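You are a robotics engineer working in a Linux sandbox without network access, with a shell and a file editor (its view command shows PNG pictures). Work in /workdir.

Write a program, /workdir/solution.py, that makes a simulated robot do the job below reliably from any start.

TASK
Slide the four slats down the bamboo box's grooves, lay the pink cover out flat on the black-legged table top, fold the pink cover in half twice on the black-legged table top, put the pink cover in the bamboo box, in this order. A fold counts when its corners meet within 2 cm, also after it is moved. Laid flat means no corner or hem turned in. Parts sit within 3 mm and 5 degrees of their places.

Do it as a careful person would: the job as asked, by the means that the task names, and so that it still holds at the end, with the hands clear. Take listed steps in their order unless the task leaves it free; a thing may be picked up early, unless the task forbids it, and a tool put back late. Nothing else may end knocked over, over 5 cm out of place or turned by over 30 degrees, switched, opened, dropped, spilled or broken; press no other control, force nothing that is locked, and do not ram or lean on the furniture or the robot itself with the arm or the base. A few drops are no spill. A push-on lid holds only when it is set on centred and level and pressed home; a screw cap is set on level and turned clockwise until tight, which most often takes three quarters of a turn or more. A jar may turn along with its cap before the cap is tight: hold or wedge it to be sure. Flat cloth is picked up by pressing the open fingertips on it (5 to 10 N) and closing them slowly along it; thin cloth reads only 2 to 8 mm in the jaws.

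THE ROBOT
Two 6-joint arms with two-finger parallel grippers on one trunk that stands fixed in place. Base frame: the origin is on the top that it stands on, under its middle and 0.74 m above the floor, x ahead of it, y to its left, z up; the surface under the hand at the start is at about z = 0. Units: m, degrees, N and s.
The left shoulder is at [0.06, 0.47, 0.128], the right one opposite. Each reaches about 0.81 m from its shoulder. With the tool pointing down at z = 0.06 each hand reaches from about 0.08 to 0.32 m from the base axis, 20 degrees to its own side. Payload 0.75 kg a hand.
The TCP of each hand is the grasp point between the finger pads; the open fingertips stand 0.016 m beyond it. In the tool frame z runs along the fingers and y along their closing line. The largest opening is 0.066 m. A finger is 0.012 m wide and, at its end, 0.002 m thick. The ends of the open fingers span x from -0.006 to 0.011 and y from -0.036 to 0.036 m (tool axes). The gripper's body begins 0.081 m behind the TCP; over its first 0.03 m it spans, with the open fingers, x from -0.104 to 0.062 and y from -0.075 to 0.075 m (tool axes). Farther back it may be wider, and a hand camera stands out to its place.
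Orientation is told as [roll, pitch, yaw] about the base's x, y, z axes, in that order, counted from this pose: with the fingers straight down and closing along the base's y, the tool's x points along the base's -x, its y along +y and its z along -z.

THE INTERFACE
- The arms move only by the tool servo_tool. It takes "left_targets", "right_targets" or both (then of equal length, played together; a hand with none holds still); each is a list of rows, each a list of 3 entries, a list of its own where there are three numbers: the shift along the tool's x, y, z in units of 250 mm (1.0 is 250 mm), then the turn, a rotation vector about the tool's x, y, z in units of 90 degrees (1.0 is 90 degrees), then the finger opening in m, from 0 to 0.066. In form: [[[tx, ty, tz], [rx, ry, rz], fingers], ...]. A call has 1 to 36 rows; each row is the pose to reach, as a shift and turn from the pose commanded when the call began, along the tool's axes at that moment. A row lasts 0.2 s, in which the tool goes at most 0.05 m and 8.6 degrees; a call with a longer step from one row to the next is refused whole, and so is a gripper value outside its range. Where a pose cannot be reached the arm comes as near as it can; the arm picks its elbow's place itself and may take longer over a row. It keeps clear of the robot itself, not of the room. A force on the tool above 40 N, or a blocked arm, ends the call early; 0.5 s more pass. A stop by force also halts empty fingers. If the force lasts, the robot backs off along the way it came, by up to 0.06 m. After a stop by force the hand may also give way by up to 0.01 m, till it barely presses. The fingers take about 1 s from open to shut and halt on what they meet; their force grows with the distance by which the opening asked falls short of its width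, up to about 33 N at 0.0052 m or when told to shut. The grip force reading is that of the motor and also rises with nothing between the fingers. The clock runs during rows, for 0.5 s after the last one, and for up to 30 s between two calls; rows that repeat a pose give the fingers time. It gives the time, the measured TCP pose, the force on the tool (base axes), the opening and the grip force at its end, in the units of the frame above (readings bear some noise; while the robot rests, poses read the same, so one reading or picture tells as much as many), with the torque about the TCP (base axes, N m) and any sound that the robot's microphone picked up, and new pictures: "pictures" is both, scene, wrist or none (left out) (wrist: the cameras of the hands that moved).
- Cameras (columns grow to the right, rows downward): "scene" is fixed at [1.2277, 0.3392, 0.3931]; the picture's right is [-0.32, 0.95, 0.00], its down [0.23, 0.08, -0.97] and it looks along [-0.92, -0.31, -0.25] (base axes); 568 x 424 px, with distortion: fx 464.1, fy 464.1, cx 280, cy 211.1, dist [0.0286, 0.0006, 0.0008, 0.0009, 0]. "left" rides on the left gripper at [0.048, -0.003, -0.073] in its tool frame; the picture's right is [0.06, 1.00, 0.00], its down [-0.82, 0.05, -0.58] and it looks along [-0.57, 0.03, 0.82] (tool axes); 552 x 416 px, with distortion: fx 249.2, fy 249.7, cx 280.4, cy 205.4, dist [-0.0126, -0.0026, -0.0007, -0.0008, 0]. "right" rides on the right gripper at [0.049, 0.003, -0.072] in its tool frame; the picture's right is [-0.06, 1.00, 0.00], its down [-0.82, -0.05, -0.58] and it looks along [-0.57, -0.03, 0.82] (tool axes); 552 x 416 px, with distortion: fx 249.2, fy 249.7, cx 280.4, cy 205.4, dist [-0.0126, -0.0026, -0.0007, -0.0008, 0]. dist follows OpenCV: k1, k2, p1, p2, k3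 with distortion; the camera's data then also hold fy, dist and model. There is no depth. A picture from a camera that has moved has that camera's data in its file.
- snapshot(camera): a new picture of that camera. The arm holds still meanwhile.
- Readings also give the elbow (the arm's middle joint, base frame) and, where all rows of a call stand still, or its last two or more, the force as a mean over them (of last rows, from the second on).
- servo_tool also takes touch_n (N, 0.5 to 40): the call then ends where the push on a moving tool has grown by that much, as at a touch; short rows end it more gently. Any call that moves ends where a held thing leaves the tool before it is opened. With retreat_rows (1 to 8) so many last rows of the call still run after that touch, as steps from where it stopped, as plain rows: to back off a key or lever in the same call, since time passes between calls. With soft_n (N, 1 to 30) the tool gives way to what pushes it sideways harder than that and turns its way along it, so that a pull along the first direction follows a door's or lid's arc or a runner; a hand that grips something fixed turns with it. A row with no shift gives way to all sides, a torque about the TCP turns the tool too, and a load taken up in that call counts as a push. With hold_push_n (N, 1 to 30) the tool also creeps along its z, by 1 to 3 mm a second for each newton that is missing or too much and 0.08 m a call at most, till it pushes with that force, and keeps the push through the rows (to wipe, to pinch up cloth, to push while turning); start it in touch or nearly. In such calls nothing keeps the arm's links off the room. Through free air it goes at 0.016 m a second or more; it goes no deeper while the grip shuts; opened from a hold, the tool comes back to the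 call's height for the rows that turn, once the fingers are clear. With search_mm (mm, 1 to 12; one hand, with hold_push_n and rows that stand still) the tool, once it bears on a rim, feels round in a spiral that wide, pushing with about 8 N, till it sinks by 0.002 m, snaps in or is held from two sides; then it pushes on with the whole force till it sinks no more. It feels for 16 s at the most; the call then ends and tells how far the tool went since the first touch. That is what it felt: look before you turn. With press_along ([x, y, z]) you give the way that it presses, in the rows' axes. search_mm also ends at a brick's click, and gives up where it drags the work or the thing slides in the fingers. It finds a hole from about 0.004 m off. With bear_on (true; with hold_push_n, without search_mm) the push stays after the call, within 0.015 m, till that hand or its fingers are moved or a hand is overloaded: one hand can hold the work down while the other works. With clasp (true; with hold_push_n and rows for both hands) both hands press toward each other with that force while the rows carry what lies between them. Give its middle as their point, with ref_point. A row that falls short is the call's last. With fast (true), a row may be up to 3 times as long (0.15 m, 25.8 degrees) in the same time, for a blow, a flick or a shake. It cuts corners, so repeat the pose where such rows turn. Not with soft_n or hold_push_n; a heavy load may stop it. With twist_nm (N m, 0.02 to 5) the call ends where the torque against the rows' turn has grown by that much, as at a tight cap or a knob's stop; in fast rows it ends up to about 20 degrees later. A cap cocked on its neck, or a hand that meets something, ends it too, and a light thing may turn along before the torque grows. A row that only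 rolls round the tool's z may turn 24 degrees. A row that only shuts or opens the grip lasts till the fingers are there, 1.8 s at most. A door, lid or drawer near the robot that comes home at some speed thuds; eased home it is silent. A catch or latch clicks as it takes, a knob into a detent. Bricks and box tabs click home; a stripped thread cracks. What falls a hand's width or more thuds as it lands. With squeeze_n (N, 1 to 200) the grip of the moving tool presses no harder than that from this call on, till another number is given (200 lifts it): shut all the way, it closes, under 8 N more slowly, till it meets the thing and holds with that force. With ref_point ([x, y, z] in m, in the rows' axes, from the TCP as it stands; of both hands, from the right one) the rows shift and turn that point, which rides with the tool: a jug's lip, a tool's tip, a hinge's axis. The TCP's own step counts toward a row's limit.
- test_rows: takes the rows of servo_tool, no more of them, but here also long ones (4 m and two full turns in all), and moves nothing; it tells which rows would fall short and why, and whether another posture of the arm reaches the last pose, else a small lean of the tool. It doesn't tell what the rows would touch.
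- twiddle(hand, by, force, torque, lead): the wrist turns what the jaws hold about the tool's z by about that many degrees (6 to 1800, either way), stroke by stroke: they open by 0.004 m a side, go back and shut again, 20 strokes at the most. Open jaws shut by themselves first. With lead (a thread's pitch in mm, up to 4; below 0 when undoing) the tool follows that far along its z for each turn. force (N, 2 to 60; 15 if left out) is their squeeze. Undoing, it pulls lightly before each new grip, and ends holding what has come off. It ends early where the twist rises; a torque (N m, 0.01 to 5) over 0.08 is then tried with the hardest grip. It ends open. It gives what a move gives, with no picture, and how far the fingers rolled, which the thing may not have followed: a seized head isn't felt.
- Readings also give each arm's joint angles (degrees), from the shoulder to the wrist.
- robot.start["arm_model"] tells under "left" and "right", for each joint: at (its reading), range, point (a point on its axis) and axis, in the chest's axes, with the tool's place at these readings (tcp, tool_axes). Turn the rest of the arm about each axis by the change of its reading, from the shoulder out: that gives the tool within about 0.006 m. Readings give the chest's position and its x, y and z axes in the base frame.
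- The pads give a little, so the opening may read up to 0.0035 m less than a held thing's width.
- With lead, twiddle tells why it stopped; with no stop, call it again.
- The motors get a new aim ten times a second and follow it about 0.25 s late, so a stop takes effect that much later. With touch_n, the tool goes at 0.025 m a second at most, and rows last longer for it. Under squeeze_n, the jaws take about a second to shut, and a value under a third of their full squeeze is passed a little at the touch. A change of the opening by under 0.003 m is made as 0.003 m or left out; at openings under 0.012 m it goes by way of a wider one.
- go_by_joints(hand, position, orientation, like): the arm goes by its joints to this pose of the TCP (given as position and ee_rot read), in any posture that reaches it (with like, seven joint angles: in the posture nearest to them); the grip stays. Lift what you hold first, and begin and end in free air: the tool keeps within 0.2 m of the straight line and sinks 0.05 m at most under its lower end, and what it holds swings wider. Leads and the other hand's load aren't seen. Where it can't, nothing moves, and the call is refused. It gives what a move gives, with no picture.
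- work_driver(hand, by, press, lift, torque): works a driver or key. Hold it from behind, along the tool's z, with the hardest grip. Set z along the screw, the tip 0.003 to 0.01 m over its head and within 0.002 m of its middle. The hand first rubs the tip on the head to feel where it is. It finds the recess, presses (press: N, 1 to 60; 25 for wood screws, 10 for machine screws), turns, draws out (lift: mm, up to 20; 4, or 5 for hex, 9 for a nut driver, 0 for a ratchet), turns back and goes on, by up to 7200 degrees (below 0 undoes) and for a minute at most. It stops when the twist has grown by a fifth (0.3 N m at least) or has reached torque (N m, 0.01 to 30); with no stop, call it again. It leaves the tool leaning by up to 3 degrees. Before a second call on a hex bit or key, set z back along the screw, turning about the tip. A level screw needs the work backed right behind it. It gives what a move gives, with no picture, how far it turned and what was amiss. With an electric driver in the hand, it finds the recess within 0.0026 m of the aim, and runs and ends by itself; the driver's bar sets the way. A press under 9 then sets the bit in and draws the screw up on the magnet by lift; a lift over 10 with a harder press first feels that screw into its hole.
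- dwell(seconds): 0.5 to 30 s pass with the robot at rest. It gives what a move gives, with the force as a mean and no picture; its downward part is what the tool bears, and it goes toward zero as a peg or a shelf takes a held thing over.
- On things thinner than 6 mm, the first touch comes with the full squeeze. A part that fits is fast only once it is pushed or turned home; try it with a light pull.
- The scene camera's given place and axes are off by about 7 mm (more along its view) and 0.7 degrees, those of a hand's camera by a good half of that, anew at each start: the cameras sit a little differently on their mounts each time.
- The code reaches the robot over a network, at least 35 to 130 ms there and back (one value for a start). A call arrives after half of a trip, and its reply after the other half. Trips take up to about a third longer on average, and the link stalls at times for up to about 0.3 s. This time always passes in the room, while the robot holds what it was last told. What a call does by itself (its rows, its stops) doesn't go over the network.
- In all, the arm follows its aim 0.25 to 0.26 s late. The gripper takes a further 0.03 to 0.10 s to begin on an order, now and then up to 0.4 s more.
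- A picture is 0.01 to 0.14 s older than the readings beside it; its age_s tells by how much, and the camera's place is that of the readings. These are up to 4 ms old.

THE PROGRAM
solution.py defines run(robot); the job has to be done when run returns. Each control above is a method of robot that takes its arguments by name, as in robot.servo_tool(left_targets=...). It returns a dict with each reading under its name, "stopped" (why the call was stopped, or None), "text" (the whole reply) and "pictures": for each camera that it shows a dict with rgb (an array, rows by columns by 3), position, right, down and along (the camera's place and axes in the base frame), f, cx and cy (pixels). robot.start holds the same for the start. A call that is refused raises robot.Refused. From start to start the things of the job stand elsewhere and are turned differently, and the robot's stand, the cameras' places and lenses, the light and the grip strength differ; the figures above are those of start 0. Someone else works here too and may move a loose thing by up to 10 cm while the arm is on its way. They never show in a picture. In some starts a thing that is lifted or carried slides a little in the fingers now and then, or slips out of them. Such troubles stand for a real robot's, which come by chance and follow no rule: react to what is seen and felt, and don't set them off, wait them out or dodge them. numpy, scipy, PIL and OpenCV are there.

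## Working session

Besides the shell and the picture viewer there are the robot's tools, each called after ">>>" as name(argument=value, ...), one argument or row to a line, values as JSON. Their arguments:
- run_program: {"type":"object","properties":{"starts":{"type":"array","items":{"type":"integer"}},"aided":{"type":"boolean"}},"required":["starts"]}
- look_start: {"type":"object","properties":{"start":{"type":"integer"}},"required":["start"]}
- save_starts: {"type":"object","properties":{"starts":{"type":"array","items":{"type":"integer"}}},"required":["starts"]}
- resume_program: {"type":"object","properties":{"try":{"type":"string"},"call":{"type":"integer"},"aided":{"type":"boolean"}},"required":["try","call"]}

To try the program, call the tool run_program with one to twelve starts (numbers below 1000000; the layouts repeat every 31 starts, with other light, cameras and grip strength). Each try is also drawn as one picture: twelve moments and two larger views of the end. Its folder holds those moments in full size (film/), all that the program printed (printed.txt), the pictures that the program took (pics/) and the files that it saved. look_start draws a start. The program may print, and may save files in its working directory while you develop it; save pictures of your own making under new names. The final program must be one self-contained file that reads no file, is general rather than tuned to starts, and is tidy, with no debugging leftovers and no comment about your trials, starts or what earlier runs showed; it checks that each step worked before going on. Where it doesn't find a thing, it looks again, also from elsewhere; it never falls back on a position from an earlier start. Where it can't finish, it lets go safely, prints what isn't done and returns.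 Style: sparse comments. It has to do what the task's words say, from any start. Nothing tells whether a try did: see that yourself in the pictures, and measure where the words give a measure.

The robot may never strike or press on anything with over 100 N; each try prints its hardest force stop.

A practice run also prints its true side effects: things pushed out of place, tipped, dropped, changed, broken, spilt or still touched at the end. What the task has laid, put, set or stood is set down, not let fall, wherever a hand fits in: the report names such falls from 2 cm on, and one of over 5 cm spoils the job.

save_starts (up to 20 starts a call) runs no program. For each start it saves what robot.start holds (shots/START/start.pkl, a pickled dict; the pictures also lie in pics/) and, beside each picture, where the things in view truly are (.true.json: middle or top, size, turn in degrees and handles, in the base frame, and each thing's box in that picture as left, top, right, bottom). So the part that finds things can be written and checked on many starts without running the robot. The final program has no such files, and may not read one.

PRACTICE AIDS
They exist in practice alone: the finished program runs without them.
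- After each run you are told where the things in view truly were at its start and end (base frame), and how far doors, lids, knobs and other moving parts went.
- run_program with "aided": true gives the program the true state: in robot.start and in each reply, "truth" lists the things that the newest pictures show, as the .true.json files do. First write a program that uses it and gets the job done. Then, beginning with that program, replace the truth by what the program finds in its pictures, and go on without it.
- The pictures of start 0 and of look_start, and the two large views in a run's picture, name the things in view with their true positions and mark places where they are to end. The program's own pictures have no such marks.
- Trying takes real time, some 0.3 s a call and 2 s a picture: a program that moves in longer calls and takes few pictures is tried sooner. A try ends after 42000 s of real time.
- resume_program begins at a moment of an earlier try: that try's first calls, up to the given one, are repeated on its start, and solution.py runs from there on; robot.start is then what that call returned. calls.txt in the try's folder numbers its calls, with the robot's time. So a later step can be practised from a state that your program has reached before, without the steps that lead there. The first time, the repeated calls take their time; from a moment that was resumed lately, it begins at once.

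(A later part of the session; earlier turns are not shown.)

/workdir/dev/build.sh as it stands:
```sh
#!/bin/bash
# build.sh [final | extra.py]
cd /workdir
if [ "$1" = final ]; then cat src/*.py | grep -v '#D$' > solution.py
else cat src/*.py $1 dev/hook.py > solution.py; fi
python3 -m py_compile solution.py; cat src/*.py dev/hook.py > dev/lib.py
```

>>> run_program(
  starts=[84,85,86,90,91,92,93,94],
  aided=true,
)

```text
start 84: the program ran to its end; ended at 1585 s after 682 calls; force stops 0; side effects: none; picture: runs/073_start84/film.png
truly, at the start (base frame, m): side slat middle [0.307, 0.339, 0.034], turned 8.0 degrees; side slat middle [0.314, 0.29, 0.034], turned 8.0 degrees; side slat middle [0.321, 0.24, 0.034], turned 8.0 degrees; side slat middle [0.329, 0.191, 0.034], turned 8.0 degrees; pink cover middle [0.355, -0.059, 0.021], its own corners [[0.281, 0.054, 0.04], [0.318, -0.106, 0.003], [0.369, -0.193, 0.003], [0.449, 0.079, 0.01]], 32% lying open; black-legged table top top [0.29, -0.05, 0.0], turned -90.0 degrees; bamboo box top [0.305, -0.4, 0.009], turned 0.0 degrees; bamboo box middle [0.305, -0.4, 0.031], turned -90.0 degrees; yellow t-shirt middle [0.594, -0.5, 0.035], its own corners (two of the hem, then the upper outer ends) [[0.513, -0.495, 0.002], [0.589, -0.477, 0.001], [0.61, -0.598, 0.001], [0.533, -0.427, 0.003]], the middle of its top edge [0.686, -0.552, 0.002], 17% lying open; slat insert middle [0.318, 0.265, 0.012], turned -82.0 degrees
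truly, at the end (base frame, m): side slat middle [0.321, -0.279, 0.035], turned 180.0 degrees; side slat middle [0.444, -0.405, 0.035], turned -90.0 degrees; side slat middle [0.194, -0.403, 0.035], turned -90.0 degrees; side slat middle [0.319, -0.529, 0.035], turned 179.0 degrees; pink cover middle [0.313, -0.403, 0.022], its own corners [[0.222, -0.496, 0.031], [0.217, -0.487, 0.012], [0.215, -0.475, 0.018], [0.219, -0.492, 0.018]], 26% lying open; black-legged table top top [0.29, -0.05, 0.0], turned -90.0 degrees; bamboo box top [0.319, -0.404, 0.009], turned 0.0 degrees; bamboo box middle [0.319, -0.404, 0.031], turned -90.0 degrees; slat insert middle [0.317, 0.289, 0.012], turned -82.0 degrees; yellow t-shirt middle [0.594, -0.5, 0.035], its own corners (two of the hem, then the upper outer ends) [[0.513, -0.495, 0.002], [0.589, -0.477, 0.001], [0.61, -0.598, 0.001], [0.533, -0.427, 0.003]], the middle of its top edge [0.686, -0.552, 0.002], 17% lying open

start 85: the program ran to its end; ended at 2868 s after 1151 calls; force stops 1, the hardest at 42 N; side effects: none; picture: runs/073_start85/film.png
truly, at the start (base frame, m): side slat middle [0.312, 0.347, 0.034], turned 9.0 degrees; side slat middle [0.32, 0.297, 0.034], turned 9.0 degrees; side slat middle [0.328, 0.248, 0.034], turned 9.0 degrees; side slat middle [0.337, 0.199, 0.034], turned 9.0 degrees; pink cover middle [0.355, -0.059, 0.021], its own corners [[0.281, 0.054, 0.04], [0.318, -0.106, 0.003], [0.369, -0.193, 0.003], [0.449, 0.079, 0.01]], 32% lying open; bamboo box top [0.305, -0.4, 0.009], turned 0.0 degrees; slat insert middle [0.324, 0.273, 0.012], turned -81.0 degrees; bamboo box middle [0.305, -0.4, 0.031], turned -90.0 degrees; yellow t-shirt middle [0.594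, -0.5, 0.035], its own corners (two of the hem, then the upper outer ends) [[0.513, -0.495, 0.002], [0.589, -0.477, 0.001], [0.61, -0.598, 0.001], [0.533, -0.427, 0.003]], the middle of its top edge [0.686, -0.552, 0.002], 17% lying open
truly, at the end (base frame, m): side slat middle [0.318, -0.278, 0.035], turned -179.0 degrees; side slat middle [0.444, -0.4, 0.035], turned -89.0 degrees; side slat middle [0.194, -0.404, 0.035], turned -89.0 degrees; side slat middle [0.321, -0.527, 0.035], turned -179.0 degrees; pink cover middle [0.281, -0.062, 0.016], its own corners [[0.36, -0.235, 0.018], [0.259, -0.093, 0.003], [0.252, 0.012, 0.003], [0.203, -0.068, 0.004]], 33% lying open; black-legged table top top [0.29, -0.05, 0.0], turned -90.0 degrees; bamboo box top [0.319, -0.402, 0.009], turned 1.0 degrees; bamboo box middle [0.319, -0.402, 0.031], turned -89.0 degrees; slat insert middle [0.325, 0.293, 0.012], turned -81.0 degrees; yellow t-shirt middle [0.594, -0.5, 0.035], its own corners (two of the hem, then the upper outer ends) [[0.513, -0.495, 0.002], [0.589, -0.477, 0.001], [0.61, -0.598, 0.001], [0.533, -0.427, 0.003]], the middle of its top edge [0.686, -0.552, 0.002], 17% lying open
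    if self.looks > 70: raise Failed('enough')
                        ^^^^^^^^^^^^^^^^^^^^^^
<run_path>.Failed: enough

start 86: the program ran to its end; ended at 953 s after 466 calls; force stops 0; side effects: none; picture: runs/073_start86/film.png
truly, at the start (base frame, m): side slat middle [0.321, 0.336, 0.034], turned 6.0 degrees; side slat middle [0.325, 0.286, 0.034], turned 6.0 degrees; side slat middle [0.33, 0.237, 0.034], turned 6.0 degrees; side slat middle [0.335, 0.187, 0.034], turned 6.0 degrees; pink cover middle [0.355, -0.059, 0.021], its own corners [[0.281, 0.054, 0.04], [0.318, -0.106, 0.003], [0.369, -0.193, 0.003], [0.449, 0.079, 0.01]], 32% lying open; black-legged table top top [0.29, -0.05, 0.0], turned -90.0 degrees; bamboo box top [0.305, -0.4, 0.009], turned 0.0 degrees; bamboo box middle [0.305, -0.4, 0.031], turned -90.0 degrees; yellow t-shirt middle [0.594, -0.5, 0.035], its own corners (two of the hem, then the upper outer ends) [[0.513, -0.495, 0.002], [0.589, -0.477, 0.001], [0.61, -0.598, 0.001], [0.533, -0.427, 0.003]], the middle of its top edge [0.686, -0.552, 0.002], 17% lying open; slat insert middle [0.328, 0.262, 0.012], turned -84.0 degrees
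truly, at the end (base frame, m): side slat middle [0.321, -0.275, 0.035], turned -179.0 degrees; side slat middle [0.448, -0.399, 0.035], turned -89.0 degrees; side slat middle [0.197, -0.401, 0.035], turned -89.0 degrees; side slat middle [0.325, -0.525, 0.035], turned -179.0 degrees; pink cover middle [0.324, -0.404, 0.021], its own corners [[0.221, -0.482, 0.018], [0.227, -0.493, 0.019], [0.231, -0.492, 0.032], [0.236, -0.479, 0.012]], 26% lying open; black-legged table top top [0.29, -0.05, 0.0], turned -90.0 degrees; bamboo box top [0.323, -0.4, 0.009], turned 1.0 degrees; bamboo box middle [0.323, -0.4, 0.031], turned -89.0 degrees; slat insert middle [0.328, 0.29, 0.012], turned -85.0 degrees; yellow t-shirt middle [0.594, -0.5, 0.035], its own corners (two of the hem, then the upper outer ends) [[0.513, -0.495, 0.002], [0.589, -0.477, 0.001], [0.61, -0.598, 0.001], [0.533, -0.427, 0.003]], the middle of its top edge [0.686, -0.552, 0.002], 17% lying open

start 90: the program ran to its end; ended at 1230 s after 590 calls; force stops 0; side effects: none; picture: runs/073_start90/film.png
truly, at the start (base frame, m): side slat middle [0.323, 0.357, 0.034], turned 1.0 degrees; side slat middle [0.324, 0.307, 0.034], turned 1.0 degrees; side slat middle [0.325, 0.257, 0.034], turned 1.0 degrees; side slat middle [0.326, 0.207, 0.034], turned 1.0 degrees; pink cover middle [0.355, -0.059, 0.021], its own corners [[0.281, 0.054, 0.04], [0.318, -0.106, 0.003], [0.369, -0.193, 0.003], [0.449, 0.079, 0.01]], 32% lying open; bamboo box top [0.305, -0.4, 0.009], turned 0.0 degrees; bamboo box middle [0.305, -0.4, 0.031], turned -90.0 degrees; yellow t-shirt middle [0.594, -0.5, 0.035], its own corners (two of the hem, then the upper outer ends) [[0.513, -0.495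, 0.002], [0.589, -0.477, 0.001], [0.61, -0.598, 0.001], [0.533, -0.427, 0.003]], the middle of its top edge [0.686, -0.552, 0.002], 17% lying open; slat insert middle [0.324, 0.282, 0.012], turned -89.0 degrees
truly, at the end (base frame, m): side slat middle [0.329, -0.275, 0.035], turned 180.0 degrees; side slat middle [0.454, -0.4, 0.035], turned -90.0 degrees; side slat middle [0.203, -0.399, 0.035], turned -90.0 degrees; side slat middle [0.329, -0.525, 0.035], turned 180.0 degrees; pink cover middle [0.326, -0.402, 0.022], its own corners [[0.235, -0.485, 0.012], [0.243, -0.489, 0.033], [0.231, -0.487, 0.022], [0.229, -0.489, 0.016]], 26% lying open; black-legged table top top [0.29, -0.05, 0.0], turned -90.0 degrees; bamboo box top [0.328, -0.4, 0.009], turned 0.0 degrees; bamboo box middle [0.328, -0.4, 0.031], turned -90.0 degrees; slat insert middle [0.324, 0.283, 0.012], turned -89.0 degrees; yellow t-shirt middle [0.594, -0.5, 0.035], its own corners (two of the hem, then the upper outer ends) [[0.513, -0.495, 0.002], [0.589, -0.477, 0.001], [0.61, -0.598, 0.001], [0.533, -0.427, 0.003]], the middle of its top edge [0.686, -0.552, 0.002], 17% lying open

start 91: the program ran to its end; ended at 1772 s after 806 calls; force stops 0; side effects: none; picture: runs/073_start91/film.png
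truly, at the start (base frame, m): side slat middle [0.357, 0.356, 0.034], turned 3.0 degrees; side slat middle [0.36, 0.306, 0.034], turned 3.0 degrees; side slat middle [0.363, 0.256, 0.034], turned 3.0 degrees; side slat middle [0.365, 0.206, 0.034], turned 3.0 degrees; pink cover middle [0.355, -0.059, 0.021], its own corners [[0.281, 0.054, 0.04], [0.318, -0.106, 0.003], [0.369, -0.193, 0.003], [0.449, 0.079, 0.01]], 32% lying open; black-legged table top top [0.29, -0.05, 0.0], turned -90.0 degrees; bamboo box top [0.305, -0.4, 0.009], turned 0.0 degrees; bamboo box middle [0.305, -0.4, 0.031], turned -90.0 degrees; yellow t-shirt middle [0.594, -0.5, 0.035], its own corners (two of the hem, then the upper outer ends) [[0.513, -0.495, 0.002], [0.589, -0.477, 0.001], [0.61, -0.598, 0.001], [0.533, -0.427, 0.003]], the middle of its top edge [0.686, -0.552, 0.002], 17% lying open; slat insert middle [0.361, 0.281, 0.012], turned -87.0 degrees
truly, at the end (base frame, m): side slat middle [0.312, -0.276, 0.035], turned -178.0 degrees; side slat middle [0.442, -0.395, 0.035], turned -88.0 degrees; side slat middle [0.191, -0.406, 0.035], turned -88.0 degrees; side slat middle [0.323, -0.525, 0.035], turned -178.0 degrees; pink cover middle [0.32, -0.402, 0.02], its own corners [[0.236, -0.493, 0.013], [0.236, -0.487, 0.037], [0.221, -0.488, 0.023], [0.228, -0.494, 0.023]], 26% lying open; black-legged table top top [0.29, -0.05, 0.0], turned -90.0 degrees; bamboo box top [0.317, -0.401, 0.009], turned 2.0 degrees; bamboo box middle [0.317, -0.401, 0.031], turned -88.0 degrees; slat insert middle [0.361, 0.282, 0.012], turned -87.0 degrees; yellow t-shirt middle [0.594, -0.5, 0.035], its own corners (two of the hem, then the upper outer ends) [[0.513, -0.495, 0.002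], [0.589, -0.477, 0.001], [0.61, -0.598, 0.001], [0.533, -0.427, 0.003]], the middle of its top edge [0.686, -0.552, 0.002], 17% lying open

start 92: the program ran to its end; ended at 1084 s after 531 calls; force stops 0; side effects: none; picture: runs/073_start92/film.png
truly, at the start (base frame, m): side slat middle [0.307, 0.341, 0.034], turned 20.0 degrees; side slat middle [0.325, 0.295, 0.034], turned 20.0 degrees; side slat middle [0.342, 0.248, 0.034], turned 20.0 degrees; side slat middle [0.359, 0.201, 0.034], turned 20.0 degrees; pink cover middle [0.355, -0.059, 0.021], its own corners [[0.281, 0.054, 0.04], [0.318, -0.106, 0.003], [0.369, -0.193, 0.003], [0.449, 0.079, 0.01]], 32% lying open; bamboo box top [0.305, -0.4, 0.009], turned 0.0 degrees; slat insert middle [0.333, 0.271, 0.012], turned -70.0 degrees; bamboo box middle [0.305, -0.4, 0.031], turned -90.0 degrees; yellow t-shirt middle [0.594, -0.5, 0.035], its own corners (two of the hem, then the upper outer ends) [[0.513, -0.495, 0.002], [0.589, -0.477, 0.001], [0.61, -0.598, 0.001], [0.533, -0.427, 0.003]], the middle of its top edge [0.686, -0.552, 0.002], 17% lying open
truly, at the end (base frame, m): side slat middle [0.325, -0.276, 0.035], turned 180.0 degrees; side slat middle [0.449, -0.402, 0.035], turned -90.0 degrees; side slat middle [0.199, -0.401, 0.035], turned -90.0 degrees; side slat middle [0.324, -0.526, 0.035], turned 180.0 degrees; pink cover middle [0.322, -0.397, 0.023], its own corners [[0.223, -0.48, 0.023], [0.236, -0.483, 0.031], [0.236, -0.487, 0.012], [0.225, -0.484, 0.018]], 25% lying open; black-legged table top top [0.29, -0.05, 0.0], turned -90.0 degrees; bamboo box top [0.324, -0.401, 0.009], turned 0.0 degrees; bamboo box middle [0.324, -0.401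, 0.031], turned -90.0 degrees; slat insert middle [0.33, 0.303, 0.012], turned -70.0 degrees; yellow t-shirt middle [0.594, -0.5, 0.035], its own corners (two of the hem, then the upper outer ends) [[0.513, -0.495, 0.002], [0.589, -0.477, 0.001], [0.61, -0.598, 0.001], [0.533, -0.427, 0.003]], the middle of its top edge [0.686, -0.552, 0.002], 17% lying open

start 93: the program ran to its end; ended at 1087 s after 520 calls; force stops 0; side effects: none; picture: runs/073_start93/film.png
truly, at the start (base frame, m): side slat middle [0.304, 0.346, 0.034], turned -12.0 degrees; side slat middle [0.293, 0.298, 0.034], turned -12.0 degrees; side slat middle [0.282, 0.249, 0.034], turned -12.0 degrees; side slat middle [0.271, 0.2, 0.034], turned -12.0 degrees; pink cover middle [0.355, -0.059, 0.021], its own corners [[0.281, 0.054, 0.04], [0.318, -0.106, 0.003], [0.369, -0.193, 0.003], [0.449, 0.079, 0.01]], 32% lying open; black-legged table top top [0.29, -0.05, 0.0], turned -90.0 degrees; bamboo box top [0.305, -0.4, 0.009], turned 0.0 degrees; slat insert middle [0.288, 0.273, 0.012], turned -102.0 degrees; bamboo box middle [0.305, -0.4, 0.031], turned -90.0 degrees; yellow t-shirt middle [0.594, -0.5, 0.035], its own corners (two of the hem, then the upper outer ends) [[0.513, -0.495, 0.002], [0.589, -0.477, 0.001], [0.61, -0.598, 0.001], [0.533, -0.427, 0.003]], the middle of its top edge [0.686, -0.552, 0.002], 17% lying open
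truly, at the end (base frame, m): side slat middle [0.309, -0.277, 0.035], turned -178.0 degrees; side slat middle [0.438, -0.398, 0.035], turned -88.0 degrees; side slat middle [0.189, -0.406, 0.035], turned -88.0 degrees; side slat middle [0.318, -0.527, 0.035], turned -178.0 degrees; pink cover middle [0.308, -0.406, 0.022], its own corners [[0.22, -0.488, 0.012], [0.226, -0.5, 0.034], [0.218, -0.495, 0.02], [0.214, -0.49, 0.017]], 26% lying open; black-legged table top top [0.29, -0.05, 0.0], turned -90.0 degrees; bamboo box top [0.314, -0.402, 0.009], turned 2.0 degrees; bamboo box middle [0.314, -0.402, 0.031], turned -88.0 degrees; slat insert middle [0.29, 0.302, 0.012], turned -102.0 degrees; yellow t-shirt middle [0.594, -0.5, 0.035], its own corners (two of the hem, then the upper outer ends) [[0.513, -0.495, 0.002], [0.589, -0.477, 0.001], [0.61, -0.598, 0.001], [0.533, -0.427, 0.003]], the middle of its top edge [0.686, -0.552, 0.002], 17% lying open

start 94: the program ran to its end; ended at 1900 s after 858 calls; force stops 0; side effects: none; picture: runs/073_start94/film.png
truly, at the start (base frame, m): side slat middle [0.386, 0.354, 0.034], turned -4.0 degrees; side slat middle [0.383, 0.304, 0.034], turned -4.0 degrees; side slat middle [0.379, 0.254, 0.034], turned -4.0 degrees; side slat middle [0.376, 0.204, 0.034], turned -4.0 degrees; pink cover middle [0.355, -0.059, 0.021], its own corners [[0.281, 0.054, 0.04], [0.318, -0.106, 0.003], [0.369, -0.193, 0.003], [0.449, 0.079, 0.01]], 32% lying open; bamboo box top [0.305, -0.4, 0.009], turned 0.0 degrees; slat insert middle [0.381, 0.279, 0.012], turned -94.0 degrees; bamboo box middle [0.305, -0.4, 0.031], turned -90.0 degrees; yellow t-shirt middle [0.594, -0.5, 0.035], its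 own corners (two of the hem, then the upper outer ends) [[0.513, -0.495, 0.002], [0.589, -0.477, 0.001], [0.61, -0.598, 0.001], [0.533, -0.427, 0.003]], the middle of its top edge [0.686, -0.552, 0.002], 17% lying open
truly, at the end (base frame, m): side slat middle [0.322, -0.276, 0.035], turned -179.0 degrees; side slat middle [0.2, -0.401, 0.035], turned -89.0 degrees; side slat middle [0.45, -0.399, 0.035], turned -89.0 degrees; side slat middle [0.327, -0.526, 0.035], turned -179.0 degrees; pink cover middle [0.322, -0.404, 0.022], its own corners [[0.237, -0.492, 0.039], [0.234, -0.496, 0.014], [0.225, -0.482, 0.016], [0.231, -0.489, 0.031]], 26% lying open; black-legged table top top [0.29, -0.05, 0.0], turned -90.0 degrees; bamboo box top [0.324, -0.401, 0.009], turned 1.0 degrees; bamboo box middle [0.324, -0.401, 0.031], turned -89.0 degrees; slat insert middle [0.382, 0.281, 0.012], turned -94.0 degrees; yellow t-shirt middle [0.594, -0.5, 0.035], its own corners (two of the hem, then the upper outer ends) [[0.513, -0.495, 0.002], [0.589, -0.477, 0.001], [0.61, -0.598, 0.001], [0.533, -0.427, 0.003]], the middle of its top edge [0.686, -0.552, 0.002], 17% lying open
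```

```bash
cd /workdir && python3 dev/fs.py 073 2>&1 | head -150
```

```text
073_84 0 L | 1: L3,6 R0,12 ~3,5 4,8 ~8.8 ~9.7 | 2: -5,2 -5,5 5,3 [10] ~1,5 6,-2 ~10.9 | e: -8,2 -7,1 6,-1 [14] ~14.0
073_84 SLIP 1 ffffffffL | 1: L14,5 R1,14 ~19,5 -1,10 SLIP
073_84 1 ffLL | 1: L17,2 R3,13 ~18,2 4,8
073_84 1 L | 1: L11,3 R1,14 ~12,4 1,9 ~14.8 ~49.0
073_84 1 L | 1: L17,2 R2,16 ~17,1 2,11 ~17.0 ~13.3 | 2: 0,16 2,0 8,-4 [22] ~5,7 6,-16 ~9.4 | e: -2,12 2,-5 5,-9 [22] ~17.8 
073_85 SLIP 0  | 1: L6,7 R-16,17 ~7,9 -12,15
073_85 SLIP 0 ffffLL | 1: L3,3 R-5,9 ~1,3 2,3 ~1.2 ~11.4 | 2: -3,0 -6,-6 11,-10 [17] ~2,8 8,-5 ~18.4
073_85 SLIP SLIP SLIP 0 fffLffffLLffffffLL | 1: L1,4 R-22,15 ~3,8 -14,13
073_85 STOP SLIP 0 fLfffLLL | 1: L7,4 R-3,15 ~6,4 0,10 ~8.4 ~14.5 | 2: -5,7 -6,11 4,15 [16] ~8,6 13,1 ~16.2 | e: -4,9 -7,19 4,19 [20] ~18.7
073_85 1 fLL | 1: L4,7 R-8,15 ~4,10 -6,12 ~12.7 ~18.7
073_85 ffffff
073_86 0 L | 1: L2,9 R-6,9 ~-2,8 -7,6 ~1.4 ~13.0 | 2: -7,0 -10,-3 6,-3 [16] ~1,7 11,-2 ~16.3 | e: -9,-2 -9,-8 6,-8 [16] ~16.0
073_86 SLIP 1 ffLL | 1: L2,7 R-4,14 ~1,6 0,11 ~3.3 ~16.8 | 2: -5,-2 -1,-8 5,-7 [11] ~5,7 8,-5 ~13.7 | e: -15,-3 -9,-14 -5,-13 [17] ~15.5 
073_90 0 L | 1: L-2,5 R-4,10 ~-2,6 -2,10 ~1.0 ~13.5 | 2: -5,-3 -1,-6 9,-2 [14] ~5,8 13,0 ~13.7 | e: -12,6 -6,3 3,4 [15] ~22.2
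073_90 0 fLLL | 1: L7,6 R-1,6 ~10,9 -5,8 ~12.4 ~7.0 | 2: -6,9 -9,-1 3,-4 [16] ~0,6 10,-11 ~14.6 | e: -10,4 -8,-6 6,-7 [19] ~16.6
073_90 1 fffL | 1: L-1,2 R-3,10 ~1,6 -3,9 ~1.7 ~9.5 | 2: -2,-1 -2,-2 8,-1 [10] ~7,8 11,2 ~12.3 | e: -6,-4 -4,-2 8,-4 [14] ~13.0 
073_91 0 L | 1: L-2,4 R0,9 ~-2,3 -2,6 ~1.4 ~12.7 | 2: -2,-2 -6,-2 10,-6 [16] ~-3,8 10,-4 ~17.6 | e: -5,-3 -10,-5 8,-9 [18] ~18.8
073_91 0 fffffffLLL | 1: L9,-2 R-6,13 ~11,-4 2,6 ~8.3 ~13.3 | 2: 2,9 -7,7 9,9 [16] ~4,7 7,2 ~19.7
073_91 0 LL | 1: L1,1 R-8,17 ~3,0 -4,13 ~0.6 ~19.9
073_91 0 fLL | 1: L10,1 R-2,16 ~12,2 0,9 ~9.5 ~12.8 | 2: 0,9 -8,3 4,2 [12] ~2,4 3,-7 ~14.4 | e: -6,3 -6,1 5,-2 [12] ~14.0
073_91 1 fLL | 1: L-1,1 R-5,9 ~-1,2 -2,5 ~1.0 ~12.4 | 2: -1,-3 -12,6 1,5 [14] ~1,4 5,6 ~16.6 | e: -8,-1 -15,5 0,6 [16] ~17.8 
073_92 0 L | 1: L6,9 R-3,15 ~5,12 -2,9 ~14.0 ~16.8 | 2: -10,6 -8,3 7,2 [17] ~0,8 17,-4 ~14.5 | e: -12,5 -8,1 7,-3 [21] ~17.8
073_92 SLIP 1 fLL | 1: L7,6 R-5,16 ~7,8 -5,11 ~11.0 ~18.8 SLIP
073_92 1 L | 1: L2,11 R-1,16 ~6,11 3,9 ~1.2 ~12.3 | 2: -8,1 -11,7 -4,5 [13] ~2,7 5,-1 ~7.1 | e: -11,3 -13,7 0,4 [15] ~15.4 
073_93 0 L | 1: L2,5 R-19,13 ~0,6 -17,10
073_93 0 L | 1: L3,5 R-3,9 ~2,4 -3,9 ~0.7 ~11.1 | 2: -4,1 -12,2 2,-1 [14] ~3,6 8,-2 ~16.0 | e: -9,1 -11,1 4,-1 [15] ~16.7
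073_93 1 ffffLLL | 1: L4,2 R-2,15 ~10,2 6,11 ~7.6 ~12.5 | 2: -2,4 2,-2 9,-3 [13] ~-4,6 8,-8 ~7.8 | e: -6,-2 -2,-7 6,-12 [16] ~16.5 
073_94 0 L | 1: L2,7 R-4,10 ~-1,6 -6,10 ~2.1 ~13.1 | 2: -7,0 -10,4 1,0 [12] ~2,6 10,1 ~14.4 | e: -10,-3 -11,2 3,-2 [15] ~15.0
073_94 SLIP 1 ffffLLL | 1: L2,-3 R1,19 ~8,-1 9,11 ~4.8 ~18.1
073_94 1 L | 1: L4,9 R-8,17 ~2,10 -2,12 ~11.8 ~19.9
073_94 SLIP SLIP 1 fffLfLfLL | 1: L0,8 R-21,14 ~6,3 -14,11 ~2.4 ~27.6
073_94 SLIP 1 ffLL | 1: L10,6 R-5,13 ~7,6 4,8 ~12.6 ~15.5 | 2: -5,10 -3,-1 5,-2 [16] ~4,7 10,-14 ~9.1 | e: -9,14 -3,7 3,4 [17] ~16.7 
1 0 16 med [ 3.   5.  -3.9 12.4] sd [3.5 2.9 6.5 3.3]
1 1 15 med [ 4.   5.4 -3.5 14. ] sd [6.4 3.6 5.2 2.5]
end 0 10 med [-9.   2.5 -8.   1.   5.5 -2.  15.6] sd [2.7 3.8 1.8 6.3 1.6 6.1 2.9]
end 1 7 med [-8.  -1.  -4.  -2.   3.  -4.  15.8] sd [3.8 7.8 6.2 7.5 4.1 7.5 2.6]
est1 31 med [ 5.3  5.2 -2.   9.6] sd [5.8 3.7 5.9 2.4]
est2 19 med [ 2.4  7.1  8.2 -2.4] sd [2.9 1.3 3.3 5.6]
fold2 0 12 med [-5.   1.5 -7.5  2.5  5.5 -0.5 15.7] sd [3.2 4.6 2.8 5.1 3.2 6.3 2.4]
fold2 1 7 med [-2.  1. -2. -1.  5. -2. 13.] sd [2.9 7.  5.5 4.9 4.3 4.3 3.6]
t 19 med [ -4.   3. -11.  -2.] sd [2.9 4.4 2.9 2.6]
```

```bash
cd /workdir && dev/build.sh final && python3 dev/lint.py; wc solution.py; wc src/*
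```

```text
unused top ['run']
undefined top x
undefined top y
undefined top z
unused attrs set()
long lines []
 1737 11372 90123 solution.py
  107   321  2305 src/10_geom.py
  210  1286 10533 src/20_robot.py
  329  2189 16568 src/30_vision.py
  110   768  6443 src/35_survey.py
   66   526  4157 src/38_stray.py
  411  2710 22823 src/40_slats.py
  132   877  7363 src/50_sight.py
  403  3187 24330 src/60_cloth.py
   18    75   658 src/90_main.py
 1786 11939 95180 total
```

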